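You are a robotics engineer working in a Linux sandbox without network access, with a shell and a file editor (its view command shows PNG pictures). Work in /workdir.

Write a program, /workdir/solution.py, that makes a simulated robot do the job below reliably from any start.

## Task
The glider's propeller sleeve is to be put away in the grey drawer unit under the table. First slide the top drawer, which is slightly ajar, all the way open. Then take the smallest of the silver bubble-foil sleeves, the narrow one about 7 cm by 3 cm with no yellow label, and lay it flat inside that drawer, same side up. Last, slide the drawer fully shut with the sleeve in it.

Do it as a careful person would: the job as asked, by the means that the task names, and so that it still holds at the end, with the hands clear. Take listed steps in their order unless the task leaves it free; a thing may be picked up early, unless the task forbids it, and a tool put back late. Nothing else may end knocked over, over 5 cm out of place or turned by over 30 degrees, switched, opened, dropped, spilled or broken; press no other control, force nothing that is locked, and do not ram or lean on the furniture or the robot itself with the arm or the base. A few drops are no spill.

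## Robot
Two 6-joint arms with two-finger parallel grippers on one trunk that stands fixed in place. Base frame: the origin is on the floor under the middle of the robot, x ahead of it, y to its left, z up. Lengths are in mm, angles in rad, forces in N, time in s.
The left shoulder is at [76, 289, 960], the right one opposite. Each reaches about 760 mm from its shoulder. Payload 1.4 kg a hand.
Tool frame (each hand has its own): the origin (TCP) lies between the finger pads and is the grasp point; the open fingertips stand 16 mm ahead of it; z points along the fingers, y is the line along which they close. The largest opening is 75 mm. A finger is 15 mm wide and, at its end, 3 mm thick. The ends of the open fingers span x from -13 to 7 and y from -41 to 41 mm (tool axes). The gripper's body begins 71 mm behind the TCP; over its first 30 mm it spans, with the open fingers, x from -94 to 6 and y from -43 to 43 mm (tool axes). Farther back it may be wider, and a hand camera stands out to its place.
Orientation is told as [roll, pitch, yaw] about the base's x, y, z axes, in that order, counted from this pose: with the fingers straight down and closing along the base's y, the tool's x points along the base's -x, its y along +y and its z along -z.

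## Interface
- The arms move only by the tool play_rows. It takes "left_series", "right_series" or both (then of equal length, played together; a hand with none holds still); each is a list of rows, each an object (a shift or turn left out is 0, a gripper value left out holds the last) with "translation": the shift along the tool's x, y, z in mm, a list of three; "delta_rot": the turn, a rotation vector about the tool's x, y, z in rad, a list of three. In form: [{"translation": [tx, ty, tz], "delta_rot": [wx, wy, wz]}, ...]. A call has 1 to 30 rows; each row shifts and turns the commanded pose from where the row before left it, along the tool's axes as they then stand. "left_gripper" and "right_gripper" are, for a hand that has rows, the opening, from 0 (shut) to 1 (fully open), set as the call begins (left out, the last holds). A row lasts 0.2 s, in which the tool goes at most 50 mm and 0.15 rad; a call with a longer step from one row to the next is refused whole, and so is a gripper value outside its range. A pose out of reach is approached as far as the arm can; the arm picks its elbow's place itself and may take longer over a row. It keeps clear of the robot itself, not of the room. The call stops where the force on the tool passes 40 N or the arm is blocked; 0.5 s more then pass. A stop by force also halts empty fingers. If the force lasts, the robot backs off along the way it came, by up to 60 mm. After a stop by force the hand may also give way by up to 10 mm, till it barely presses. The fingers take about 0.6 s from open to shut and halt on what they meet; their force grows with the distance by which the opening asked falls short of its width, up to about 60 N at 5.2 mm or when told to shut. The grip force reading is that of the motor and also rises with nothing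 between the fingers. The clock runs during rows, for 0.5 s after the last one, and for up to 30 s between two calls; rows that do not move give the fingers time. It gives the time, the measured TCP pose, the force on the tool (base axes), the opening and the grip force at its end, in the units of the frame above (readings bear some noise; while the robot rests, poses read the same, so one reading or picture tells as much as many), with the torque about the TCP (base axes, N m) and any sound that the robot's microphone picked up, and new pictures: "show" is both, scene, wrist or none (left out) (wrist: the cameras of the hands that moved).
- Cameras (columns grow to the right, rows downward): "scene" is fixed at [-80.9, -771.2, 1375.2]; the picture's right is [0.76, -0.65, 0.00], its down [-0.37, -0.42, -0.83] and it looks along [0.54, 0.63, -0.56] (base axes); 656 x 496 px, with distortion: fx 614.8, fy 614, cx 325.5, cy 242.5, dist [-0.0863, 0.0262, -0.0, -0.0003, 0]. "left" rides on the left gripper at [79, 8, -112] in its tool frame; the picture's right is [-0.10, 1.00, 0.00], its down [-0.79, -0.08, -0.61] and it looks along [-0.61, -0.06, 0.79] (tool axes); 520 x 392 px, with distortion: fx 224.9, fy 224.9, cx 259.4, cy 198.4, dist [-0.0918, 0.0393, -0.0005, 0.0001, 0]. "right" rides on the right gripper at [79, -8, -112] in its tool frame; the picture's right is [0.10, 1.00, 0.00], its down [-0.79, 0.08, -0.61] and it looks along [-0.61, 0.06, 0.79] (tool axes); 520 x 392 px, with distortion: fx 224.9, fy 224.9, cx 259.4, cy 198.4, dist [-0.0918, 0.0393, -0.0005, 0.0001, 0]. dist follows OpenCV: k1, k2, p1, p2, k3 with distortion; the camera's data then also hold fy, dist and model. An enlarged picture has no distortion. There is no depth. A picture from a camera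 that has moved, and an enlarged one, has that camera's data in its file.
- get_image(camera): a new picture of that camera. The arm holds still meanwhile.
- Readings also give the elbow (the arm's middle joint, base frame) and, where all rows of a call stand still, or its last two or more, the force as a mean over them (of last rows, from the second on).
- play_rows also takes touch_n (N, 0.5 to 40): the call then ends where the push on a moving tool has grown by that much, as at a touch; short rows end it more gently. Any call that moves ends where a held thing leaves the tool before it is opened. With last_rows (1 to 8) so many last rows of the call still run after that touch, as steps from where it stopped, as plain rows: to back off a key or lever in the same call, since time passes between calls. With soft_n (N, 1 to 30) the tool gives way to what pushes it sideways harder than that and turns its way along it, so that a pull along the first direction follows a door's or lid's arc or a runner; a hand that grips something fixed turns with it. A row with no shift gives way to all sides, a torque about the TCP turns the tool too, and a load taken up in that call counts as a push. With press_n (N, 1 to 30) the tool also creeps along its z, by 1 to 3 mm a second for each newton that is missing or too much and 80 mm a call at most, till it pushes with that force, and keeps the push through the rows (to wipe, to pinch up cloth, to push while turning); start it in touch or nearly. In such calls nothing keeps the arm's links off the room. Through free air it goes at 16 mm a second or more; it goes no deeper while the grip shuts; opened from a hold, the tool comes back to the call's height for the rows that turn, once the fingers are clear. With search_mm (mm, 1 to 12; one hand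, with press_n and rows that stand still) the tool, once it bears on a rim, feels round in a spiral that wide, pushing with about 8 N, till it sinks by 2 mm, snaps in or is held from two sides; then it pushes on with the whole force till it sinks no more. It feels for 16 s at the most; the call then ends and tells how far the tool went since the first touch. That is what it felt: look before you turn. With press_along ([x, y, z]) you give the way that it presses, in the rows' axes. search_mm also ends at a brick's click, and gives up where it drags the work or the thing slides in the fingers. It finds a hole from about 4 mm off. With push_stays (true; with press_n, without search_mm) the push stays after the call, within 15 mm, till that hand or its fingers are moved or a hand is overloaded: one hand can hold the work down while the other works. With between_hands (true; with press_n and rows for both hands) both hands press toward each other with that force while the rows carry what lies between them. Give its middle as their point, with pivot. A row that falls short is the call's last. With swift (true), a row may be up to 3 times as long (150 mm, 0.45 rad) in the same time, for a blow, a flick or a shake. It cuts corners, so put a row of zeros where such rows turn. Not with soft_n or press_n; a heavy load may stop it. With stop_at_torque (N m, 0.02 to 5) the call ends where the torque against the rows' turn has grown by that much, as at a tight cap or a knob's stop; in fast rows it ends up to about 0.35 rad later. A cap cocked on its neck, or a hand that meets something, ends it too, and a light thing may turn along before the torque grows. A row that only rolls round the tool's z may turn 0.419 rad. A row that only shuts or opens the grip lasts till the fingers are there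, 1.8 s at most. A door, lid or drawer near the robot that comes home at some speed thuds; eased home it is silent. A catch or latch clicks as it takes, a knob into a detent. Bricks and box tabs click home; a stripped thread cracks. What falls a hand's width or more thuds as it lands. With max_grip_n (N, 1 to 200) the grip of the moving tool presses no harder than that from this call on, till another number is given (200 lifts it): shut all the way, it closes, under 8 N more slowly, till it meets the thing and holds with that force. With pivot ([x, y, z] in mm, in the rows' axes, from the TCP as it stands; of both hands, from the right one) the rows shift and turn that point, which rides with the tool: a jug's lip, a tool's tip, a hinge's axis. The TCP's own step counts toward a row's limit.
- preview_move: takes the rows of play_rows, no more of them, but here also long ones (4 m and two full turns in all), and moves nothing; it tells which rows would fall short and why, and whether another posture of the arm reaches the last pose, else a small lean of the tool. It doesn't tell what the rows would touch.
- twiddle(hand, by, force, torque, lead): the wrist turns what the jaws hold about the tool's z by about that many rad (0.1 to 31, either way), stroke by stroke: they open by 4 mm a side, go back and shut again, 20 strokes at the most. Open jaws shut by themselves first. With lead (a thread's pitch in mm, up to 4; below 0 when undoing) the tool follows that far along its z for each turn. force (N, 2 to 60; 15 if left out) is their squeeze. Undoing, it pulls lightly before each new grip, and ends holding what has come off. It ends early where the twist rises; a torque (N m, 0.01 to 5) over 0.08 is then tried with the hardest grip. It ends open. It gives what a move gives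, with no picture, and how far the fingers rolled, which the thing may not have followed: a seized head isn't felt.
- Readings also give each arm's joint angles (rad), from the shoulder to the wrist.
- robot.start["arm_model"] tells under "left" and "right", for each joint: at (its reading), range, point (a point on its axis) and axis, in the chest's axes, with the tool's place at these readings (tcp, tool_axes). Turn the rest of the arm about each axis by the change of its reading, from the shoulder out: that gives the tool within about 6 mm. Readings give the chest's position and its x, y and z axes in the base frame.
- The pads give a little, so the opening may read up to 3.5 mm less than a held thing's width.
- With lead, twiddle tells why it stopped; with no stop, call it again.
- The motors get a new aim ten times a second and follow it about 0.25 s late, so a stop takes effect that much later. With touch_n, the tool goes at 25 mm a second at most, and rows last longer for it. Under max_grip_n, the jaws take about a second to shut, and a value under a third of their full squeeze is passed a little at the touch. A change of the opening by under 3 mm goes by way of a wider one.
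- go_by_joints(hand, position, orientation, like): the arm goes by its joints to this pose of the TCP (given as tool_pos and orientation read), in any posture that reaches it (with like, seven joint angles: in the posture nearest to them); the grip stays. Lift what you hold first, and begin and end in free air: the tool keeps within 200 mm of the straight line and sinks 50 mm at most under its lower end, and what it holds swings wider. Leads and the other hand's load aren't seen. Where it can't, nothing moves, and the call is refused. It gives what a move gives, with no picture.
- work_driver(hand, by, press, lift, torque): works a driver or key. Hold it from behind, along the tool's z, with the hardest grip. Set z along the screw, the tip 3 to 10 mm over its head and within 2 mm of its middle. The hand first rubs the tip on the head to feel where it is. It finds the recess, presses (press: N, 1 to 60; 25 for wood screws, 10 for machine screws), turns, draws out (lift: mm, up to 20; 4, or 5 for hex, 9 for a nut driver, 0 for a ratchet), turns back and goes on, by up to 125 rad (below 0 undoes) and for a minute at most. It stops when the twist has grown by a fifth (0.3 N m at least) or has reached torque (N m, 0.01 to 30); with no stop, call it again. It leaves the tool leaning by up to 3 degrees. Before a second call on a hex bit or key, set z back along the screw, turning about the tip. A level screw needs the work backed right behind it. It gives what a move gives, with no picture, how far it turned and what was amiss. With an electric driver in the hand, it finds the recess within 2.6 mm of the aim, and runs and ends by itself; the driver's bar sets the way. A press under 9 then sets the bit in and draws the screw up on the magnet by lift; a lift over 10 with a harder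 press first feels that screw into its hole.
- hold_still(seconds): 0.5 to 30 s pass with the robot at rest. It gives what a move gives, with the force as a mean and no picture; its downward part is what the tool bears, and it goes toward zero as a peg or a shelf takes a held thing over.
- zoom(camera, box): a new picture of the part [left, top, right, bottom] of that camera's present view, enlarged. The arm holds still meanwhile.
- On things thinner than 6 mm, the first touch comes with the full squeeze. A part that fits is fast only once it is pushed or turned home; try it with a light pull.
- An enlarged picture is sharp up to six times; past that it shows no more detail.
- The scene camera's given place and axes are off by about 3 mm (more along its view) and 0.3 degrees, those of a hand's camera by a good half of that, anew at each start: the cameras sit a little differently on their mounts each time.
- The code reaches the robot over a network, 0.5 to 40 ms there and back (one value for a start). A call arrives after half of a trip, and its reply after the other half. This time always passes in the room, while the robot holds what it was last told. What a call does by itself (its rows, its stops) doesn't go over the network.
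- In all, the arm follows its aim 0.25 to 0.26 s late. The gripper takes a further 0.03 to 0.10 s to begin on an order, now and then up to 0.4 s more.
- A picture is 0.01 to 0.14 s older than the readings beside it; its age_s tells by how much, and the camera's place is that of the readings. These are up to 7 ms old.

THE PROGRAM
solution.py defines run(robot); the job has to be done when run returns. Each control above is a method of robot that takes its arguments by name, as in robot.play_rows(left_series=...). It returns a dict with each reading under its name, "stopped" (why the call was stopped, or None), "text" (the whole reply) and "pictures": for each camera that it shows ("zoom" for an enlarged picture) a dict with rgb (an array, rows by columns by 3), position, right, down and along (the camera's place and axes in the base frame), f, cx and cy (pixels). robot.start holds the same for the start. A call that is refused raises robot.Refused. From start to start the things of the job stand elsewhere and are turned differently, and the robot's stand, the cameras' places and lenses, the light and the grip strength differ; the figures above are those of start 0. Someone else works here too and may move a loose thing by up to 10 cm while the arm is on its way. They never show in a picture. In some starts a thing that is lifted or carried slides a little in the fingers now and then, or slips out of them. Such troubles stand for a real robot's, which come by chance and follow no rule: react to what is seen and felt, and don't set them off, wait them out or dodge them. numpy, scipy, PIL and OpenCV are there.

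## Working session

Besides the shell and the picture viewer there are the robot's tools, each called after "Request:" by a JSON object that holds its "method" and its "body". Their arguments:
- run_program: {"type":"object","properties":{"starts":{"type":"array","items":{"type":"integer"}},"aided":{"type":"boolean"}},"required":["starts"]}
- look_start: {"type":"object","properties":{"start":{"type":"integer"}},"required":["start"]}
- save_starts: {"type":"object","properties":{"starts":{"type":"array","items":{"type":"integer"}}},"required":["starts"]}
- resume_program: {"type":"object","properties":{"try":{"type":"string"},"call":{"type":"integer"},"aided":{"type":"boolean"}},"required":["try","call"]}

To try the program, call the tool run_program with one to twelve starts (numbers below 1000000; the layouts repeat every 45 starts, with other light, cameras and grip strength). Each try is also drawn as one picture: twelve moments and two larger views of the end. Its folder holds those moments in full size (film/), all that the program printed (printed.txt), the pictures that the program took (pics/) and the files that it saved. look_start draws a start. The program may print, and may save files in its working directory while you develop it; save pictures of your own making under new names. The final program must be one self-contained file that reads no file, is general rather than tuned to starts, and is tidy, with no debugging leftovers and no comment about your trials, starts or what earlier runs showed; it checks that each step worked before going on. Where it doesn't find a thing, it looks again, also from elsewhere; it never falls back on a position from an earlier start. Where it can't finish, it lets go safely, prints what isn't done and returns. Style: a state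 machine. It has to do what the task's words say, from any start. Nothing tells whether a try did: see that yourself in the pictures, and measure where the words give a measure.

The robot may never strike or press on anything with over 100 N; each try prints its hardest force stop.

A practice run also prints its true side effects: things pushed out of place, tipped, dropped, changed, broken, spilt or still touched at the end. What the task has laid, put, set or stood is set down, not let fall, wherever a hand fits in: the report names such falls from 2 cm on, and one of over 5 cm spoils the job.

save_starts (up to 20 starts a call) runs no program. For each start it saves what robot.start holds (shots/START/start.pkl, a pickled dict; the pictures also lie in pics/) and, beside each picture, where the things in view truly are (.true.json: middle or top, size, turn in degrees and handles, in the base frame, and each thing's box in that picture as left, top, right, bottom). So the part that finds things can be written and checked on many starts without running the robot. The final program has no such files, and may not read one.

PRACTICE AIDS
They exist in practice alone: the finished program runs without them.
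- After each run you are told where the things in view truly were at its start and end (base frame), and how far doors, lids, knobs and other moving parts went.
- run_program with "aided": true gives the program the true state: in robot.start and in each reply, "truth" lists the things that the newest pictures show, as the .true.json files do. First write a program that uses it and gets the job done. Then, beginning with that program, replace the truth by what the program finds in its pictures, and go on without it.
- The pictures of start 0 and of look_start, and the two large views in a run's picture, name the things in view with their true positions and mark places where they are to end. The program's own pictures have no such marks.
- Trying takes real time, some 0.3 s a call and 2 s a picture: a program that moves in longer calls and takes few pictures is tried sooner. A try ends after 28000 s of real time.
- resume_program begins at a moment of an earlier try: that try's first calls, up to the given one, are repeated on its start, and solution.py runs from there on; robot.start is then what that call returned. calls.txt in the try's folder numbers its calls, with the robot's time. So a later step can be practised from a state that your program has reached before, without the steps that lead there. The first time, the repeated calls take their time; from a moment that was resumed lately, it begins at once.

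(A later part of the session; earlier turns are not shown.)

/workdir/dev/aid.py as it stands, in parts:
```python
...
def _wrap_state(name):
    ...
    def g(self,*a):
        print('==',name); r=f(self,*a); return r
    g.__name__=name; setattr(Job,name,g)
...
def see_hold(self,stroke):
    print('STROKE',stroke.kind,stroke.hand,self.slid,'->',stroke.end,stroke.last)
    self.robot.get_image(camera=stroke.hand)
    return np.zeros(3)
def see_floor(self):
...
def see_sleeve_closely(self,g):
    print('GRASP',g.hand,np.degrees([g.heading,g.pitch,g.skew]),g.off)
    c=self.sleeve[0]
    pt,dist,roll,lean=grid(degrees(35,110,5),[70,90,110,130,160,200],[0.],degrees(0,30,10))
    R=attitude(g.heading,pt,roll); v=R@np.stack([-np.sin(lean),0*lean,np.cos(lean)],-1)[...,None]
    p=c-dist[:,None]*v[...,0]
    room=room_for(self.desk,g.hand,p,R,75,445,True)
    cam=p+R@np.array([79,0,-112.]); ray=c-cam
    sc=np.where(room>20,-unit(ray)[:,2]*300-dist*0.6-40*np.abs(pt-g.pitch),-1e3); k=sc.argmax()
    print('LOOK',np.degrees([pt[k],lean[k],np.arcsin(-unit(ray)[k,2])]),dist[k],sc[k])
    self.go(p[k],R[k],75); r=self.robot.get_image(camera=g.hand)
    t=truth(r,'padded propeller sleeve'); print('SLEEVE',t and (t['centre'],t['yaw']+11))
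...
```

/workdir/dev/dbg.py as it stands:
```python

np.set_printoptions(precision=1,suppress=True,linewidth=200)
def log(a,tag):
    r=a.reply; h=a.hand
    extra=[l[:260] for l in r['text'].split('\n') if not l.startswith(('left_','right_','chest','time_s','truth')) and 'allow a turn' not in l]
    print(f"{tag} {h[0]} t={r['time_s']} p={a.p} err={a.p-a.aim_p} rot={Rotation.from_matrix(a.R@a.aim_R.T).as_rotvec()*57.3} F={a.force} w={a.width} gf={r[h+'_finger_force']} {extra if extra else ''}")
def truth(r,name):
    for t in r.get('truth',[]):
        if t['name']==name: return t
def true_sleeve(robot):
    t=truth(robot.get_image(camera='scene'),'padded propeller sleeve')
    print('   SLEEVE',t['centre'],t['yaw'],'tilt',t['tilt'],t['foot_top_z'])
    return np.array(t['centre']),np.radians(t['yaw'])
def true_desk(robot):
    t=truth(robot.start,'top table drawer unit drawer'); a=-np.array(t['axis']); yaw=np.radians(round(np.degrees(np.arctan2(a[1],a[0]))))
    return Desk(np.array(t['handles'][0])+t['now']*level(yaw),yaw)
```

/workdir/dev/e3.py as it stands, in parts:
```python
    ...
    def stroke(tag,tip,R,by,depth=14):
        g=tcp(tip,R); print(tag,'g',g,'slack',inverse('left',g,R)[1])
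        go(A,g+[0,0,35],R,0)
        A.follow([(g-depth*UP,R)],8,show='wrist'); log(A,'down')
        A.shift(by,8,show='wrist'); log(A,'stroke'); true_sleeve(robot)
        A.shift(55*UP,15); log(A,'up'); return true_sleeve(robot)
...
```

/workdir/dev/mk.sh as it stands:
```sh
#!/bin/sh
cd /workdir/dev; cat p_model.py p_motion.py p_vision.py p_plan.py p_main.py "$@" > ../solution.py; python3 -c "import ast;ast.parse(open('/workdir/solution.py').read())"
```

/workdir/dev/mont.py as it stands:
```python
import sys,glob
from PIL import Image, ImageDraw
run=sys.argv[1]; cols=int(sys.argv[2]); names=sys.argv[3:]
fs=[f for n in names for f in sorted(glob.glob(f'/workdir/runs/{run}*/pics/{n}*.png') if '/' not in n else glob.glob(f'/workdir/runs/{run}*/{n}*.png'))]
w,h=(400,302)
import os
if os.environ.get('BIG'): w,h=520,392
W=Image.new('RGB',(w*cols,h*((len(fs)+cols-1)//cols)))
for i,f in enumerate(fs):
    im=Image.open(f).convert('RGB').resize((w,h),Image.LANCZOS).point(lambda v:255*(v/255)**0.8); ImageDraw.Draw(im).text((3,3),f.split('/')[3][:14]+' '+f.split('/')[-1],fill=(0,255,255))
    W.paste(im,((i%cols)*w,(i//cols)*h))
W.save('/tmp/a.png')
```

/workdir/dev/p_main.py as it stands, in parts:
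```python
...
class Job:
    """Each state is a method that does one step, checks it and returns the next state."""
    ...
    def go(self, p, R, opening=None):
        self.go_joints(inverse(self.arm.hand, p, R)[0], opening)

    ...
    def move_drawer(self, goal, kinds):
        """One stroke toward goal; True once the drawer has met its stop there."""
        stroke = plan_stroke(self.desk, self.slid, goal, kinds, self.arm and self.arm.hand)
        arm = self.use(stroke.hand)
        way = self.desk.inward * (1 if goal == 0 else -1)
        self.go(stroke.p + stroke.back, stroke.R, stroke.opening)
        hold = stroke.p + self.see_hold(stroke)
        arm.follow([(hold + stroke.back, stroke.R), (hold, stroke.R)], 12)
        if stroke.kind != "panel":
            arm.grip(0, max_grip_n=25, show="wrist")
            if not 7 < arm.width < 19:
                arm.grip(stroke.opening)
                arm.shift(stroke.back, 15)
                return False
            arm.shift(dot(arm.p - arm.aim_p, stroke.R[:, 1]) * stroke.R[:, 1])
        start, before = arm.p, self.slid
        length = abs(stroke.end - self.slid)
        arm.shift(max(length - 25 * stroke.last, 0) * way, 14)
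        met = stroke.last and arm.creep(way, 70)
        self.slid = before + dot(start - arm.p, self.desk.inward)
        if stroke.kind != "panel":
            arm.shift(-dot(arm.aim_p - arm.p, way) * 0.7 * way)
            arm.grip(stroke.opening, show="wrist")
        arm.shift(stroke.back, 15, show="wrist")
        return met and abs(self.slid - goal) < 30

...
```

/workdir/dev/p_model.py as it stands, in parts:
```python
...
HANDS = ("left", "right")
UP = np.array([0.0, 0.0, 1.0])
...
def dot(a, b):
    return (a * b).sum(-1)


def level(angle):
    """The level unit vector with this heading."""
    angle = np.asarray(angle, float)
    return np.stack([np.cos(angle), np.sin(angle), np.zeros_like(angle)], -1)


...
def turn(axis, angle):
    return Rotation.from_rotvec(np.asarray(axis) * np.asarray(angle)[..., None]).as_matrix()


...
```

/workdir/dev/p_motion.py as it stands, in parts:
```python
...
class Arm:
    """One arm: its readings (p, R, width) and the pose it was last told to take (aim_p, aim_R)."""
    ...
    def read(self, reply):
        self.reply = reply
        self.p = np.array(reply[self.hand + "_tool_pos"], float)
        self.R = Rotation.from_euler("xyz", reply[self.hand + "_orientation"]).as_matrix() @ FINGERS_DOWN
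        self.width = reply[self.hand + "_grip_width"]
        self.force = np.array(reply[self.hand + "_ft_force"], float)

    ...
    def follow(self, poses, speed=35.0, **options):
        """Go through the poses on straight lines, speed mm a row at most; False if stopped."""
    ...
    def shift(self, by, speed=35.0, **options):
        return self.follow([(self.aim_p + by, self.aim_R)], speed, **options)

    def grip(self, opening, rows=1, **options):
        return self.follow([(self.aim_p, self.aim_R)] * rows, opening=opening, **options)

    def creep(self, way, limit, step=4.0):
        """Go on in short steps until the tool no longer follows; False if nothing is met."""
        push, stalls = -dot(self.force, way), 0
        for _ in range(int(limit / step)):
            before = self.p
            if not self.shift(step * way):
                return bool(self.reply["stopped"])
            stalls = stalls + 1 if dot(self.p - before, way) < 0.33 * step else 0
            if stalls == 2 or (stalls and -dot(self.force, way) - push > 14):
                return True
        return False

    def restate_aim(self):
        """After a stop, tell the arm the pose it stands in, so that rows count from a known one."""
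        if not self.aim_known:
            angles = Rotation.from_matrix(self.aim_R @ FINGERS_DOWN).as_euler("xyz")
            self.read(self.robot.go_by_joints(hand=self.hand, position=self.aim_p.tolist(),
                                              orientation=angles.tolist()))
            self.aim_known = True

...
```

View /tmp/a.png

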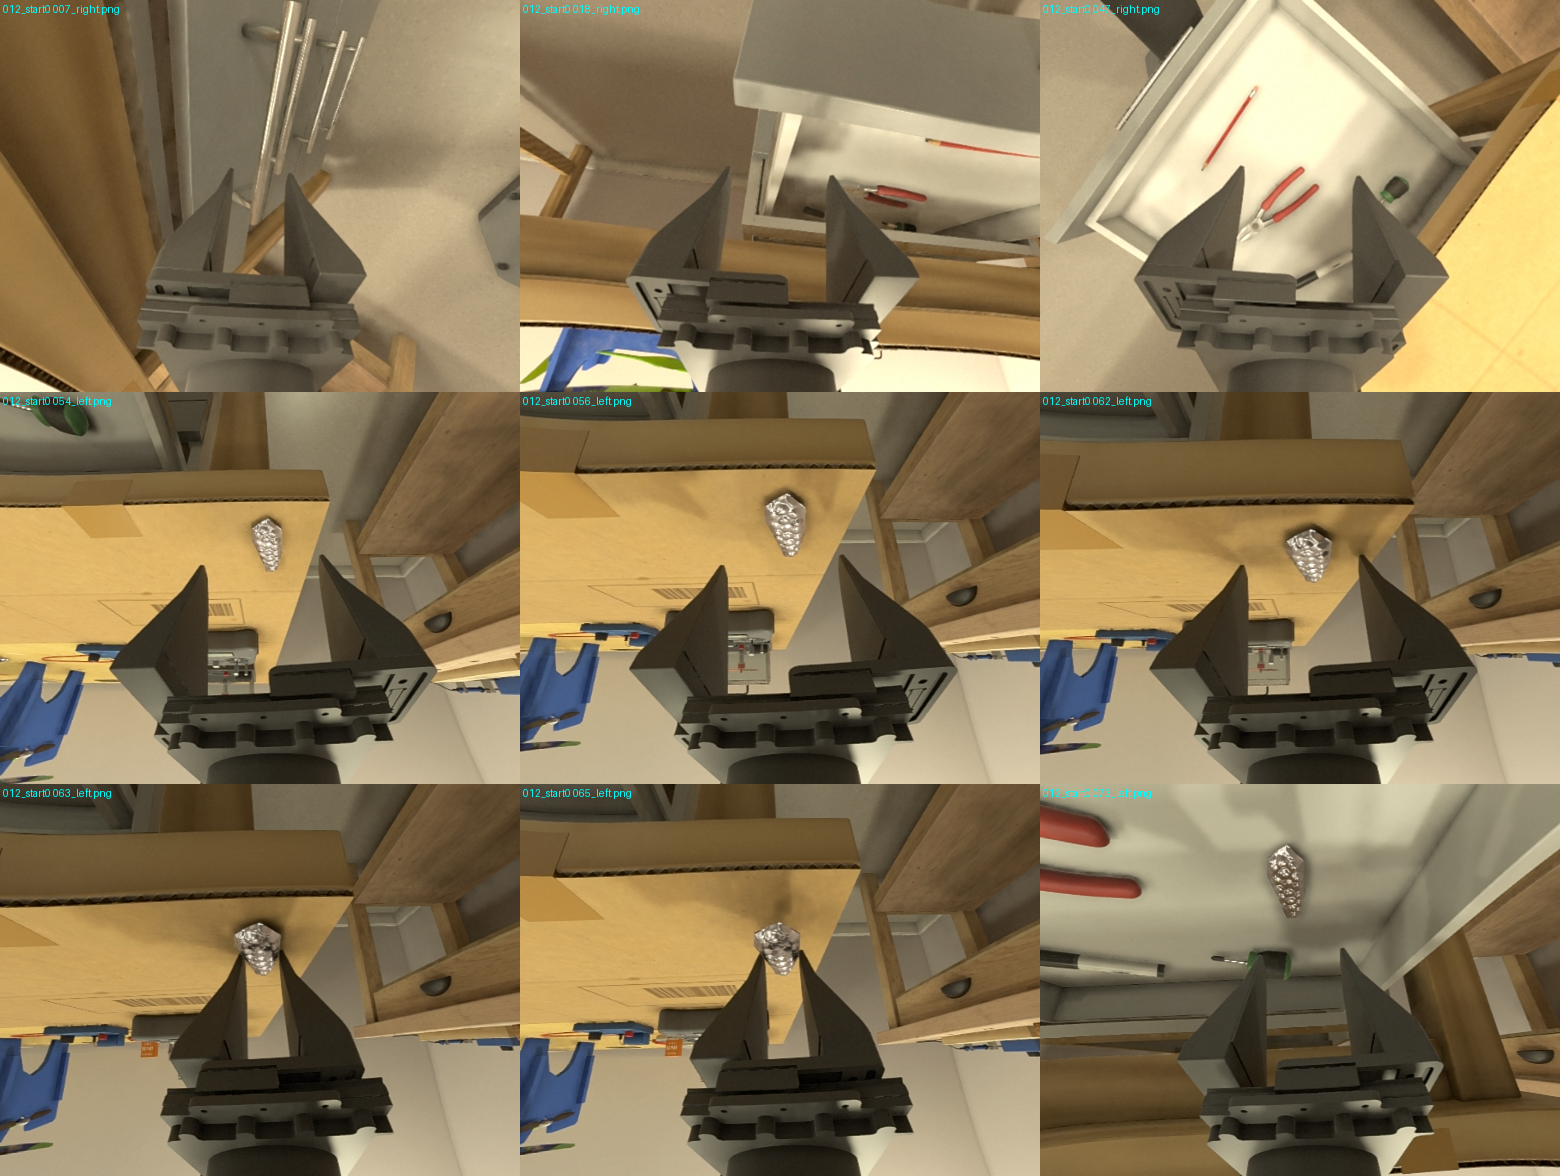

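```bash
cd /workdir/dev; ls ../runs/012_start0 ../runs/012_start0/pics | grep -v png | head -12; python3 - <<'E'
s=open('/workdir/dev/p_motion.py').read()
i=s.index('    def creep'); j=s.index('    def restate_aim')
s=s[:i]+'''    def creep(self, way, limit, step):
        """Go on in short steps until the tool no longer follows; False if nothing is met."""
        forces, stalls = [self.force], 0
        for _ in range(int(limit / step)):
            before = self.p
            if not self.shift(step * way):
                return bool(self.reply["stopped"])
            followed = dot(self.p - before, way) / step
            rise = self.force - np.median(forces, axis=0)
            pushed = np.linalg.norm(rise) * (dot(rise, way) < 0)
            stalls = stalls + 1 if followed < 0.33 else 0
            if stalls * step >= 8 or (pushed > 9 and followed < 0.7 and len(forces) > 1):
                return True
            forces.append(self.force)
        return False

'''+s[j:]
open('/workdir/dev/p_motion.py','w').write(s)
s=open('/workdir/dev/p_main.py').read()
s=s.replace("arm.creep(way, 70)","arm.creep(way, 70, 4.0 if goal else 2.5)")
open('/workdir/dev/p_main.py','w').write(s)
s=open('/workdir/dev/dbg.py').read()
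s=s.replace("def log(a,tag):","""import builtins
def print(*a,**k):
    with open('log.txt','a') as f: builtins.print(*a,file=f,**k)
    if a and str(a[0]).startswith(('Stopped','!')): builtins.print(*a,**k)
def log(a,tag):""")
s+='''
class Spy:
    """records truth and pictures"""
    def __init__(s,robot):
        s._r=robot; s.start=robot.start; s.Refused=robot.Refused; s.n=0; s.tag=''; s.rec=[]
    def __getattr__(s,name):
        f=getattr(s._r,name)
        def g(**k):
            r=f(**k); s.n+=1
            if r.get('pictures'):
                tr={t['name']:t for t in r.get('truth',[]) if t['name'] in ('padded propeller sleeve','top table drawer unit drawer')}
                s.rec.append(dict(n=s.n,tag=s.tag,cams=list(r['pictures']),truth=tr,read={k:v for k,v in r.items() if k.startswith(('left_','right_'))}))
                import pickle; pickle.dump(s.rec,open('rec.pkl','wb'))
                t=tr.get('padded propeller sleeve')
                print(f'  pic {s.n} {s.tag} {list(r["pictures"])}',(t['centre'],t['yaw']+11,t['tilt']) if t else '')
            return r
        return g
def run(robot):
    Job(Spy(robot)).run()
'''
open('/workdir/dev/dbg.py','w').write(s)
s=open('/workdir/dev/aid.py').read()
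s=s.replace("print('==',name); r=f(self,*a)","print('==',name); self.robot.tag=name; r=f(self,*a)")
s=s.replace("    self.robot.get_image(camera=stroke.hand)\n","    self.robot.tag='hold_'+stroke.kind\n    if stroke.kind!='panel': self.robot.get_image(camera=stroke.hand)\n    self.robot.tag='stroke'\n")
s=s.replace("self.go(p[k],R[k],75); r=self.robot.get_image(camera=g.hand)","self.go(p[k],R[k],75); self.robot.tag='look'; r=self.robot.get_image(camera=g.hand); self.robot.tag='pick'")
open('/workdir/dev/aid.py','w').write(s)
s=open('/workdir/dev/p_main.py').read()
s=s.replace('arm.grip(0, max_grip_n=25, show="wrist")','arm.grip(0, max_grip_n=25)').replace('arm.grip(stroke.opening, show="wrist")','arm.grip(stroke.opening)').replace('arm.shift(stroke.back, 15, show="wrist")','arm.shift(stroke.back, 15)')
open('/workdir/dev/p_main.py','w').write(s)
E
./mk.sh dbg.py aid.py
```

```text
../runs/012_start0:
calls.txt
film
pics
printed.txt
solution.py

../runs/012_start0/pics:
000_left.json
000_right.json
000_scene.json
004_scene.json
```

Request:
{"method": "run_program", "body": {"starts": [2,3,6,7,17,32], "aided": true}}

```text
start 2: the program ran to its end; ended at 145 s after 94 calls; force stops 0; side effects: none; picture: runs/013_start2/film.png
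truly, at the start (base frame, mm): top table drawer unit drawer middle [887.0, -190.0, 588.0], slid to 40.0 (shut 0.0, open 445.0); padded propeller sleeve middle [769.0, 172.0, 804.0], turned -125.0 degrees
truly, at the end (base frame, mm): top table drawer unit drawer middle [927.0, -190.0, 588.0], slid to -0.0 (shut 0.0, open 445.0); padded propeller sleeve middle [816.0, 116.0, 804.0], turned -123.0 degrees
truly, parts that move: top table drawer unit drawer slides from 0 (shut) to 445 (open) mm: 40 at the start, 0 to 445 on the way, -0 at the end; second table drawer unit drawer slides from 0 (shut) to 445 (open) mm: 0 at the start, 0 to 0 on the way, 0 at the end; third table drawer unit drawer slides from 0 (shut) to 445 (open) mm: 0 at the start, 0 to 0 on the way, 0 at the end; calibrate button slides from 0 (shut) to 2 (open) mm: -0 at the start, -0 to -0 on the way, -0 at the end; throttle stick turns from -28 (shut) to 28 (open) degrees: -28 at the start, -28 to -28 on the way, -28 at the end; transmitter power switch slides from 0 (shut) to 12 (open) mm: 0 at the start, 0 to 0 on the way, 0 at the end; aileron stick turns from -28 (shut) to 28 (open) degrees: -0 at the start, -0 to -0 on the way, -0 at the end; rate switch turns from -18 (shut) to 18 (open) degrees: -18 at the start, -18 to -18 on the way, -18 at the end

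start 3: the program ran to its end; ended at 146 s after 92 calls; force stops 0; side effects: none; picture: runs/013_start3/film.png
truly, at the start (base frame, mm): top table drawer unit drawer middle [797.0, 387.0, 588.0], slid to 40.0 (shut 0.0, open 445.0); padded propeller sleeve middle [555.0, 489.0, 804.0], turned -66.0 degrees
truly, at the end (base frame, mm): top table drawer unit drawer middle [825.0, 415.0, 588.0], slid to -0.0 (shut 0.0, open 445.0); padded propeller sleeve middle [702.0, 474.0, 583.0], turned -153.0 degrees; vice screw bar middle [-230.0, 414.0, 896.0], turned to -0.0 degrees (shut 0.0, open 200.0)
truly, parts that move: top table drawer unit drawer slides from 0 (shut) to 445 (open) mm: 40 at the start, 0 to 445 on the way, -0 at the end; vice screw bar turns from 0 (shut) to 200 (open) degrees: -0 at the start, -0 to -0 on the way, -0 at the end; second table drawer unit drawer slides from 0 (shut) to 445 (open) mm: 0 at the start, 0 to 0 on the way, 0 at the end; third table drawer unit drawer slides from 0 (shut) to 445 (open) mm: 0 at the start, 0 to 0 on the way, 0 at the end; calibrate button slides from 0 (shut) to 2 (open) mm: -0 at the start, -0 to -0 on the way, -0 at the end; throttle stick turns from -28 (shut) to 28 (open) degrees: -28 at the start, -28 to -28 on the way, -28 at the end; transmitter power switch slides from 0 (shut) to 12 (open) mm: 0 at the start, 0 to 0 on the way, 0 at the end; aileron stick turns from -28 (shut) to 28 (open) degrees: -0 at the start, -0 to -0 on the way, -0 at the end

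start 6: the program ran to its end; ended at 157 s after 90 calls; force stops 0; side effects: prop sleeve tipped; prop sleeve was dropped, not set down; padded propeller sleeve was let fall 22 cm into its place; picture: runs/013_start6/film.png
truly, at the start (base frame, mm): top table drawer unit drawer middle [635.0, -408.0, 588.0], slid to 40.0 (shut 0.0, open 445.0); padded propeller sleeve middle [763.0, -16.0, 804.0], turned 153.0 degrees
truly, at the end (base frame, mm): top table drawer unit drawer middle [663.0, -436.0, 588.0], slid to -0.0 (shut 0.0, open 445.0); padded propeller sleeve middle [867.0, -405.0, 583.0], turned -11.0 degrees
truly, parts that move: top table drawer unit drawer slides from 0 (shut) to 445 (open) mm: 40 at the start, 0 to 445 on the way, -0 at the end; second table drawer unit drawer slides from 0 (shut) to 445 (open) mm: 0 at the start, 0 to 0 on the way, 0 at the end; calibrate button slides from 0 (shut) to 2 (open) mm: -0 at the start, -0 to -0 on the way, -0 at the end; third table drawer unit drawer slides from 0 (shut) to 445 (open) mm: 0 at the start, 0 to 0 on the way, 0 at the end; throttle stick turns from -28 (shut) to 28 (open) degrees: -28 at the start, -28 to -28 on the way, -28 at the end; transmitter power switch slides from 0 (shut) to 12 (open) mm: 0 at the start, 0 to 0 on the way, 0 at the end; aileron stick turns from -28 (shut) to 28 (open) degrees: -0 at the start, -0 to -0 on the way, -0 at the end; rate switch turns from -18 (shut) to 18 (open) degrees: -18 at the start, -18 to -18 on the way, -18 at the end

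start 7: the program ran to its end; ended at 129 s after 72 calls; force stops 1, the hardest at 40 N; side effects: none; picture: runs/013_start7/film.png
truly, at the start (base frame, mm): top table drawer unit drawer middle [691.0, 210.0, 588.0], slid to 40.0 (shut 0.0, open 445.0); padded propeller sleeve middle [489.0, 324.0, 804.0], turned 60.0 degrees; calibrate button middle [597.0, 413.0, 842.0], slid to -0.0 (shut 0.0, open 2.0); throttle stick middle [551.0, 522.0, 851.0], turned to -28.0 degrees (shut -28.0, open 28.0); radio transmitter middle [618.0, 519.0, 826.0], turned -45.0 degrees; aileron stick middle [628.0, 458.0, 854.0], turned to -0.0 degrees (shut -28.0, open 28.0); transmitter power switch middle [591.0, 501.0, 849.0], slid to 0.0 (shut 0.0, open 12.0); flap switch middle [664.0, 472.0, 855.0], turned to -18.0 degrees (shut -18.0, open 18.0); rate switch middle [571.0, 565.0, 855.0], turned to -18.0 degrees (shut -18.0, open 18.0)
truly, at the end (base frame, mm): top table drawer unit drawer middle [719.0, 238.0, 588.0], slid to -0.0 (shut 0.0, open 445.0); padded propeller sleeve middle [645.0, 348.0, 583.0], turned 60.0 degrees
truly, parts that move: top table drawer unit drawer slides from 0 (shut) to 445 (open) mm: 40 at the start, 0 to 427.2 on the way, -0 at the end; calibrate button slides from 0 (shut) to 2 (open) mm: -0 at the start, -0 to -0 on the way, -0 at the end; throttle stick turns from -28 (shut) to 28 (open) degrees: -28 at the start, -28 to -28 on the way, -28 at the end; aileron stick turns from -28 (shut) to 28 (open) degrees: -0 at the start, -0 to -0 on the way, -0 at the end; transmitter power switch slides from 0 (shut) to 12 (open) mm: 0 at the start, 0 to 0 on the way, 0 at the end; flap switch turns from -18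 (shut) to 18 (open) degrees: -18 at the start, -18 to -18 on the way, -18 at the end; rate switch turns from -18 (shut) to 18 (open) degrees: -18 at the start, -18 to -18 on the way, -18 at the end; second table drawer unit drawer slides from 0 (shut) to 445 (open) mm: 0 at the start, 0 to 0 on the way, 0 at the end

start 17: the program ran to its end; ended at 137 s after 78 calls; force stops 0; side effects: prop sleeve on the floor; prop sleeve was dropped, not set down; picture: runs/013_start17/film.png
truly, at the start (base frame, mm): top table drawer unit drawer middle [705.0, -267.0, 588.0], slid to 40.0 (shut 0.0, open 445.0); padded propeller sleeve middle [731.0, 3.0, 804.0], turned 46.0 degrees; hex driver middle [441.0, -837.0, 804.0], turned 119.0 degrees
truly, at the end (base frame, mm): top table drawer unit drawer middle [734.0, -295.0, 588.0], slid to -0.0 (shut 0.0, open 445.0); padded propeller sleeve middle [554.0, 642.0, 4.0], turned 123.0 degrees
truly, parts that move: top table drawer unit drawer slides from 0 (shut) to 445 (open) mm: 40 at the start, 0 to 445 on the way, -0 at the end; second table drawer unit drawer slides from 0 (shut) to 445 (open) mm: 0 at the start, 0 to 0 on the way, 0 at the end; third table drawer unit drawer slides from 0 (shut) to 445 (open) mm: 0 at the start, 0 to 0 on the way, 0 at the end; calibrate button slides from 0 (shut) to 2 (open) mm: -0 at the start, -0 to -0 on the way, -0 at the end; throttle stick turns from -28 (shut) to 28 (open) degrees: -28 at the start, -28 to -28 on the way, -28 at the end; servo tester switch slides from 0 (shut) to 12 (open) mm: 0 at the start, 0 to 0 on the way, 0 at the end; aileron stick turns from -28 (shut) to 28 (open) degrees: -0 at the start, -0 to -0 on the way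, -0 at the end; transmitter power switch slides from 0 (shut) to 12 (open) mm: 0 at the start, 0 to 0 on the way, 0 at the end

start 32: the program ran to its end; ended at 194 s after 121 calls; force stops 0; side effects: none; picture: runs/013_start32/film.png
truly, at the start (base frame, mm): top table drawer unit drawer middle [737.0, -140.0, 588.0], slid to 40.0 (shut 0.0, open 445.0); padded propeller sleeve middle [661.0, 63.0, 804.0], turned 116.0 degrees
truly, at the end (base frame, mm): top table drawer unit drawer middle [777.0, -140.0, 588.0], slid to -0.0 (shut 0.0, open 445.0); padded propeller sleeve middle [883.0, -16.0, 583.0], turned 152.0 degrees
truly, parts that move: top table drawer unit drawer slides from 0 (shut) to 445 (open) mm: 40 at the start, 0 to 445 on the way, -0 at the end; second table drawer unit drawer slides from 0 (shut) to 445 (open) mm: 0 at the start, 0 to 0 on the way, 0 at the end; third table drawer unit drawer slides from 0 (shut) to 445 (open) mm: 0 at the start, 0 to 0 on the way, 0 at the end; calibrate button slides from 0 (shut) to 2 (open) mm: -0 at the start, -0 to -0 on the way, -0 at the end; aileron stick turns from -28 (shut) to 28 (open) degrees: -0 at the start, -0 to -0 on the way, -0 at the end; throttle stick turns from -28 (shut) to 28 (open) degrees: -28 at the start, -28 to -28 on the way, -28 at the end; transmitter power switch slides from 0 (shut) to 12 (open) mm: 0 at the start, 0 to 0 on the way, 0 at the end; flap switch turns from -18 (shut) to 18 (open) degrees: -18 at the start, -18 to -18 on the way, -18 at the end
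```

```bash
cd /workdir/runs; for s in 6 17; do echo "#### $s"; sed -n '/== pick_up/,/== shut_drawer/p' 013_start$s/log.txt | cut -c1-190 | sed 's/rot=\[[^]]*\]//' | head -40; done; echo; echo '#### 7'; sed -n '/== open_drawer/,/== inspect/p' 013_start7/log.txt | cut -c1-330| head -20
```

```text
#### 6
== pick_up
GRASP left [344.  14.   0.] 16
LOOK [40.   0.  23.8] 160 6.933852436782168
  20r l t=78.0 p=[641.9  18.8 911.5] err=[-3.3  1.   4.7]  F=[-10.9   6.2  -1.1] w=74.9 gf=0.0 
  pic 47 look ['left'] ([763.0, -16.0, 804.0], 164.0, 0)
SLEEVE ([763.0, -16.0, 804.0], 164.0)
  7r l t=80.0 p=[740.  -14.5 860.1] err=[-1.1 -4.8  7.9]  F=[-6.4  3.9  1.8] w=74.9 gf=0.1 
  pic 49 pick ['left'] ([763.0, -16.0, 804.0], 164.0, 0)
  1r show l t=80.7 p=[740.  -14.6 860.3] err=[-1.1 -4.9  8.1]  F=[-7.1  3.8  2. ] w=74.9 gf=0.0 
  6r l t=82.4 p=[741.2 -14.8 819.4] err=[ 0.1 -5.1  9.2]  F=[-8.8  4.3  3.2] w=74.9 gf=0.0 
  1r l t=83.1 p=[742.8 -15.8 820.3] err=[ 1.7 -6.1 15.1]  F=[-10.4   5.7   3.2] w=74.9 gf=0.0 
  1r l t=83.8 p=[743.7 -16.1 818.8] err=[ 2.6 -6.4 18.6]  F=[-7.8  3.   3. ] w=74.9 gf=0.1 
  pic 53 pick ['left'] ([763.0, -16.0, 804.0], 164.0, 0)
  1r show l t=84.6 p=[743.7 -16.1 818.9] err=[ 2.6 -6.4 18.7]  F=[-8.6  3.2  3.7] w=74.9 gf=0.1 
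  pic 54 pick ['left'] ([766.0, -15.0, 804.0], 157.0, 0)
  1r show l t=88.7 p=[745.8 -15.2 818.1] err=[ 4.7 -5.5 17.9]  F=[ 4.4 -2.1 -0.1] w=21.8 gf=14.5 
  pic 55 pick ['left'] ([760.0, -13.0, 826.0], 157.0, 2)
  6r show l t=90.4 p=[740.7 -12.3 842. ] err=[ -0.4  -2.6 -10.2]  F=[ 9.4 -4.4 -3. ] w=21.8 gf=14.9 
== lay_down
  pic 56 lay_down ['left'] ([537.0, -79.0, 583.0], -1.0, 178)
  24r show l t=94.2 p=[ 557.1 -120.8  816.5] err=[ 38.9 -47.8 176.7]  F=[-7.1  6.6  2.1] w=10.6 gf=0.0 ['heard: thud', 'stopped in row 15 (left hand): the held thing l
  29r l t=100.5 p=[527.3 -84.2 608.2] err=[  9.1 -11.2  13.4]  F=[-6.3  4.9  6.4] w=0.0 gf=21.8 
  1r l t=101.2 p=[529.5 -86.4 608.3] err=[ 11.3 -13.4  18.5]  F=[-1.   0.   3.9] w=0.0 gf=21.6 
  1r l t=101.9 p=[532.5 -88.6 608. ] err=[ 14.3 -15.6  23.2]  F=[-4.   3.1  6.1] w=0.0 gf=22.1 
  pic 60 lay_down ['left'] ([548.0, -87.0, 583.0], -1.0, 178)
  2r show l t=103.9 p=[534.1 -91.1 610.9] err=[ 15.9 -18.1  26.1]  F=[ 1.4 -1.3 -1.8] w=50.6 gf=0.1 ["left hand out of reach, approached as far as the arm can: row 1 (row
  pic 61 lay_down ['left'] ([548.0, -87.0, 583.0], -1.0, 178)
  6r show l t=105.6 p=[502.1 -57.9 632.3] err=[-16.1  15.1 -32.5]  F=[ 3.5 -5.  -4.1] w=50.6 gf=0.0 
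== shut_drawer
#### 17
== pick_up
GRASP right [  9.  18. -48.] 0
LOOK [45.   0.  28.8] 160 29.697317760257043
  20r r t=50.9 p=[617.5 -19.2 918.2] err=[-1.8 -4.5  1.1]  F=[ 0.3 -0.6  0.4] w=75.0 gf=0.0 
  pic 29 look ['right'] ([731.0, 3.0, 804.0], 57.0, 0)
SLEEVE ([731.0, 3.0, 804.0], 57.0)
  9r r t=53.2 p=[722.7   3.4 853.3] err=[-1.7  1.4  0.2]  F=[-6.3 -3.5  1.7] w=75.0 gf=0.0 
  pic 31 pick ['right'] ([731.0, 3.0, 804.0], 57.0, 0)
  1r show r t=53.9 p=[722.7   3.4 853.4] err=[-1.7  1.4  0.3]  F=[-7.5 -3.7  1.3] w=75.0 gf=0.1 
  6r r t=55.6 p=[723.1   3.7 814.6] err=[-1.3  1.7  3.5]  F=[-8.4 -5.3  3.4] w=75.0 gf=0.0 
  1r r t=56.4 p=[724.7   4.9 815.7] err=[0.3 2.9 9.6]  F=[8.  3.7 0. ] w=75.0 gf=0.1 
  1r r t=57.1 p=[725.6   4.5 814. ] err=[ 1.2  2.5 12.9]  F=[-3.4 -1.2  3.7] w=75.0 gf=0.0 
  1r r t=57.8 p=[726.6   4.7 813.4] err=[ 2.2  2.7 17.3]  F=[-6.5 -2.7  4.8] w=75.0 gf=0.0 
  1r r t=58.5 p=[727.6   5.2 813.1] err=[ 3.2  3.2 22. ]  F=[-10.4  -5.1   6. ] w=75.0 gf=0.0 
  pic 37 pick ['right'] ([731.0, 3.0, 804.0], 57.0, 0)
  1r show r t=59.2 p=[727.6   5.2 813.3] err=[ 3.2  3.2 22.2]  F=[-9.4 -3.4  4.8] w=75.0 gf=0.1 
  pic 38 pick ['right'] ([758.0, 6.0, 804.0], -10.0, 0)
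  1r show r t=63.5 p=[729.5   2.7 811.8] err=[ 5.1  0.7 20.7]  F=[-7.  -3.4  4.2] w=21.4 gf=14.7 
  pic 39 pick ['right'] ([752.0, 2.0, 827.0], -9.0, 2)
  7r show r t=65.4 p=[724.4   0.2 837.8] err=[ -0.   -1.8 -15.3]  F=[ 8.   4.9 -3.2] w=21.4 gf=14.2 
== lay_down
  pic 40 lay_down ['right'] ([641.0, 489.0, 28.0], 120.0, 90)
  20r show r t=67.7 p=[599.9  32.9 810.3] err=[ 95.  -71.5 170.5]  F=[2.4 2.6 0. ] w=13.0 gf=0.1 ['heard: thud', 'stopped in row 9 (right hand): the held thing left th
  30r r t=74.2 p=[515.3 100.4 608.6] err=[10.4 -4.  13.8]  F=[-5.3 -6.5  4.9] w=0.0 gf=32.6 
  1r r t=74.9 p=[512.5 102.6 601.4] err=[ 7.6 -1.8  6.6]  F=[-4.6 -6.3  4.9] w=0.0 gf=32.5 
  1r r t=75.6 p=[511.6 101.9 596.5] err=[ 6.7 -2.5  6.7]  F=[-5.2 -6.1  4.6] w=0.0 gf=32.5 
  1r r t=76.3 p=[512.8 103.5 595.6] err=[ 7.9 -0.9 10.8]  F=[-6.8 -6.5  5.5] w=0.0 gf=32.6 
  1r r t=77.0 p=[515.1 105.7 595.5] err=[10.2  1.3 15.7]  F=[-1.8 -3.3  4. ] w=0.0 gf=32.5 
  pic 46 lay_down ['right'] ([554.0, 642.0, 4.0], 134.0, 0)
  2r show r t=78.4 p=[515.  110.3 596.3] err=[10.1  5.9 16.5]  F=[-4.7 -4.   6. ] w=50.6 gf=0.0 
  pic 47 lay_down ['right'] ([554.0, 642.0, 4.0], 134.0, 0)
  9r show r t=80.7 p=[507.9 102.4 658.2] err=[ 3.  -2.  -6.6]  F=[ 4.4  4.7 -3.8] w=50.6 gf=0.0 
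== shut_drawer

#### 7
== open_drawer
  25r r t=11.9 p=[532.1 -38.1 645.7] err=[ 5.2 -1.8  5.9] rot=[-0.6 -0.5 -0.3] F=[-3.1 -1.8  5.1] w=36.0 gf=0.1 
STROKE handle right 40.0 -> 445.0 True
  pic 5 hold_handle ['right'] ([489.0, 324.0, 804.0], 71.0, 0)
  7r r t=13.9 p=[558.1  16.6 608.1] err=[4.8 0.9 7.1] rot=[ 0.3 -0.9  0.3] F=[-6.7 -2.   6.1] w=36.0 gf=0.1 
  1r r t=15.6 p=[559.4  17.2 608.7] err=[6.1 1.5 7.7] rot=[-0.1 -2.7  1.3] F=[ 1.9 -1.4  1.7] w=13.3 gf=22.0 
  1r r t=16.3 p=[559.6  17.7 609.5] err=[ 2.5 -1.8  0.8] rot=[-0.1 -2.7  1.3] F=[-0.5 -2.4 -1.4] w=13.3 gf=20.8 
  28r r t=23.1 p=[ 295.3 -251.7  599.2] err=[ 6.9 -2.5 -9.5] rot=[-2.6 -1.9  0.7] F=[ 3.   1.6 -9.4] w=12.2 gf=25.0 
  1r r t=23.8 p=[ 293.  -254.2  599. ] err=[ 7.4 -2.2 -9.7] rot=[-2.6 -1.9  0.7] F=[ 3.4  3.9 -7. ] w=12.2 gf=24.5 
  1r r t=24.5 p=[ 290.  -257.2  599. ] err=[ 7.3 -2.4 -9.7] rot=[-2.7 -1.9  0.7] F=[ 2.3  3.2 -7.6] w=12.2 gf=24.0 
  1r r t=25.2 p=[ 287.2 -260.1  598.8] err=[ 7.3 -2.4 -9.9] rot=[-2.7 -1.9  0.7] F=[ 3.4  3.3 -9. ] w=12.2 gf=24.2 
  1r r t=25.9 p=[ 284.1 -263.   598.4] err=[  7.   -2.5 -10.3] rot=[-2.8 -2.   0.6] F=[ 3.   3.9 -6.8] w=12.2 gf=23.9 
  1r r t=26.6 p=[ 281.1 -266.3  598.5] err=[  6.9  -3.  -10.2] rot=[-2.8 -2.   0.7] F=[ 3.   3.4 -8.3] w=12.2 gf=23.8 
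  1r r t=27.4 p=[ 279.4 -267.9  598.1] err=[  8.   -1.8 -10.6] rot=[-2.8 -2.   0.7] F=[ 4.   4.7 -8.1] w=12.2 gf=23.7 
  1r r t=28.6 p=[ 278.4 -269.   598.1] err=[  9.8  -0.  -10.6] rot=[-2.5 -1.8  1.3] F=[ 7.5  9.8 -8.4] w=11.6 gf=25.7 
  1r r t=29.3 p=[ 277.9 -269.8  597.9] err=[ 12.1   2.  -10.8] rot=[-2.4 -1.6  1.5] F=[10.9 14.1 -9.9] w=11.6 gf=26.8 
  1r r t=30.0 p=[ 278.6 -268.7  598.6] err=[  7.9  -1.8 -10.1] rot=[-2.3 -1.7  1.2] F=[ 5.5  3.5 -9.4] w=11.6 gf=26.2 
  1r r t=31.4 p=[ 279.2 -268.3  598.3] err=[  8.5  -1.4 -10.4] rot=[-2.5 -1.8  1.4] F=[-0.1  0.9  0.2] w=35.7 gf=0.0 ["right hand out of reach, approached as far as the arm can: row 1 (row 1: the arm can't take that pose from this posture; short by 0.0 mm and 0.052 rad)"]
  5r r t=32.9 p=[ 244.  -313.7  646. ] err=[-8.8  6.6  8.9] rot=[ 0.7  0.5 -0.2] F=[-0.3  1.6 -4.8] w=35.7 gf=0.1 
== inspect_drawer
```

```bash
cd /workdir/runs; grep -h "held thing" 013_start6/log.txt 013_start17/log.txt | cut -c100-500; cat 013_start7/calls.txt | sed -n 14,22p | cut -c1-300; grep -n "stop" 013_start7/log.txt | head -3 | cut -c1-400;  sed -n '/== pick_up/,/== shut_drawer/p' 013_start2/log.txt | cut -c1-190 | sed 's/rot=\[[^]]*\]//' | head -24; cd ../dev; BIG=1 python3 mont.py 013_start17 3 'pics/0[345]*_right' ; ls ../runs/013_start17/pics | grep png | tr '\n' ' '
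```

```text
1  6.6  2.1] w=10.6 gf=0.0 ['heard: thud', 'stopped in row 15 (left hand): the held thing left the tool; the commanded pose is now the measured one']
6 0. ] w=13.0 gf=0.1 ['heard: thud', 'stopped in row 9 (right hand): the held thing left the tool; the commanded pose is now the measured one']
14 26.6 s play_rows
15 27.4 s play_rows
16 28.6 s play_rows
17 29.3 s play_rows
18 30.0 s play_rows
19 31.4 s play_rows
20 32.9 s play_rows
21 33.7 s go_by_joints
22 40.4 s play_rows
89:  1r r t=119.3 p=[683.2 -28.2 615.5] err=[ 0.9 -3.3  2.7] rot=[-0.1  0.3  0.4] F=[ 8.   2.7 -6.4] w=4.9 gf=0.2 ['stops so far: 1, the hardest at 40 N', 'stopped in row 1 (right hand): the force on the tool passed its limit at 40 N (the readings are from after the stop); the commanded pose is now the measured one']
90:  3r r t=121.0 p=[654.3 -51.4 608.1] err=[-4.2  1.5 -7.4] rot=[-0.   0.  -0.4] F=[ 4.5  1.7 -5.9] w=0.0 gf=0.1 ['stops so far: 1, the hardest at 40 N']
92:  30r r t=128.3 p=[ 204.5 -302.8 1007. ] err=[62.6 -2.7 20. ] rot=[-2.3 -4.3  8.3] F=[0.6 2.1 1.5] w=0.0 gf=0.1 ['stops so far: 1, the hardest at 40 N']
== pick_up
GRASP left [ 18.  18. -48.] 0
LOOK [40.   0.  21.9] 130 18.639067062470954
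  21r l t=85.8 p=[674.3 143.1 891.4] err=[0.  1.9 3.8]  F=[-3.7  1.7 -0.3] w=75.1 gf=0.1 
  pic 57 look ['left'] ([769.0, 172.0, 804.0], -114.0, 0)
SLEEVE ([769.0, 172.0, 804.0], -114.0)
  7r l t=87.7 p=[763.2 165.1 857.8] err=[ 0.5 -4.8  4.7]  F=[-6.2  1.9  1.8] w=75.1 gf=0.1 
  pic 59 pick ['left'] ([816.0, 116.0, 804.0], -112.0, 0)
  1r show l t=88.5 p=[763.2 165.1 857.9] err=[ 0.5 -4.8  4.8]  F=[-5.7  1.   1.6] w=75.1 gf=0.0 
  6r l t=90.2 p=[764.1 165.6 816.8] err=[ 1.4 -4.3  5.7]  F=[-11.5   3.3   3.1] w=75.1 gf=0.0 
  1r l t=90.9 p=[764.9 165.3 816.8] err=[ 2.2 -4.6 10.7]  F=[-10.    2.7   3.5] w=75.1 gf=0.1 
  1r l t=91.6 p=[766.3 165.8 816.9] err=[ 3.6 -4.1 15.8]  F=[ 0.3 -1.   3.1] w=75.1 gf=0.0 
  pic 63 pick ['left'] ([816.0, 116.0, 804.0], -112.0, 0)
  1r show l t=92.3 p=[766.2 165.7 816.5] err=[ 3.5 -4.2 15.4]  F=[-4.9 -0.2  2. ] w=75.1 gf=0.1 
  pic 64 pick ['left'] ([816.0, 116.0, 804.0], -112.0, 0)
  1r show l t=97.4 p=[767.1 168.2 815. ] err=[ 4.4 -1.7 13.9]  F=[-7.5  2.5  3.1] w=0.8 gf=0.1 
  pic 65 pick ['left'] ([816.0, 116.0, 804.0], -112.0, 0)
  6r show l t=99.2 p=[761.  170.2 836.4] err=[ -1.7   0.3 -16.7]  F=[10.2 -2.8 -4.3] w=0.8 gf=0.0 
  1r l t=100.8 p=[760.9 169.7 835.2] err=[ -1.8  -0.2 -17.9]  F=[-0.6  0.4  1.1] w=74.5 gf=0.0 
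== find_sleeve
  23r l t=106.1 p=[146.8 298.6 989.8] err=[ 4.9 -1.3  2.8]  F=[-0.6 -2.1 -0.5] w=74.5 gf=0.0 
  pic 68 find_sleeve ['scene'] ([816.0, 116.0, 804.0], -112.0, 0)
SLEEVE [816.0, 116.0, 804.0] -112.0 drawer 445.0
  pic 69 find_sleeve ['zoom'] ([816.0, 116.0, 804.0], -112.0, 0)
000_left.png 000_right.png 000_scene.png 004_scene.png 007_left.png 029_left.png 032_scene.png 033_zoom.png 035_right.png 038_right.png 045_right.png 046_right.png 048_right.png 049_right.png 056_right.png 057_right.png 
```

View /tmp/a.png

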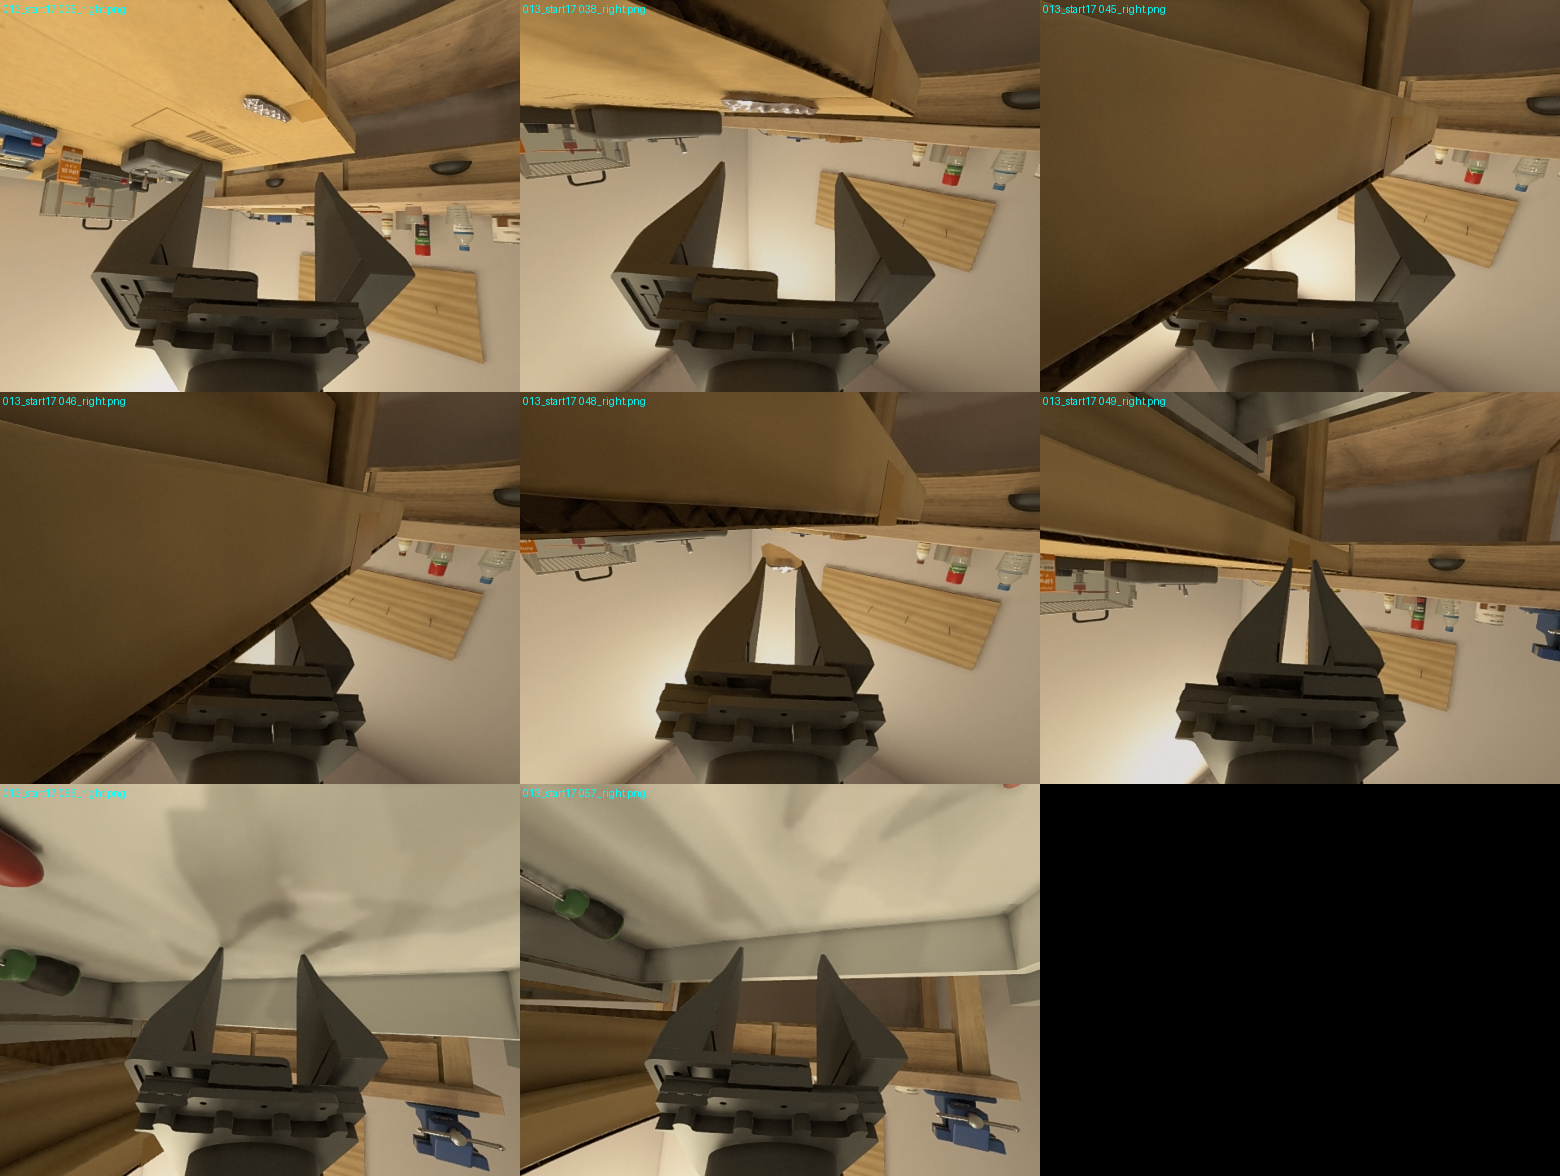

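```bash
cd /workdir/dev; cat > x1.py <<'E'
def run(robot):
    robot=Spy(robot)
    hand=min(HANDS,key=lambda h:robot.start[h+'_grip_width'])
    A=Arm(robot,hand)
    def rel(tag):
        t=truth(robot.get_image(camera=hand),'padded propeller sleeve')
        if t: print('!',tag,A.reply['time_s'],'in hand',(np.array(t['centre'])-A.p)@A.R,t['yaw'],t['tilt'],'z',t['centre'][2],'w',A.width,A.reply[hand+'_finger_force'],A.reply['stopped'])
    rel('start')
    for i in range(2):
        A.grip(0,rows=20); rel('still')
    h=np.arctan2(A.R[1,2],A.R[0,2])
    for i in range(3):
        A.shift(25*level(h+np.pi/2)*(-1),10); rel('side')
    for i in range(3):
        A.shift(25*UP,10); rel('up')
    for i in range(3):
        A.follow([(A.aim_p-15*level(h),A.aim_R@turn([0,1,0],0.15))],10); rel('pitch')
    for i in range(4):
        A.shift(60*level(h+np.pi/2)*(-1)**i,25); rel('fast')
E
./mk.sh dbg.py x1.py; sed -n 54,56p ../runs/013_start6/calls.txt;  sed -n 38,40p ../runs/013_start17/calls.txt
```

```text
54 88.7 s play_rows
55 90.4 s play_rows
56 94.2 s play_rows
38 63.5 s play_rows
39 65.4 s play_rows
40 67.7 s play_rows
```

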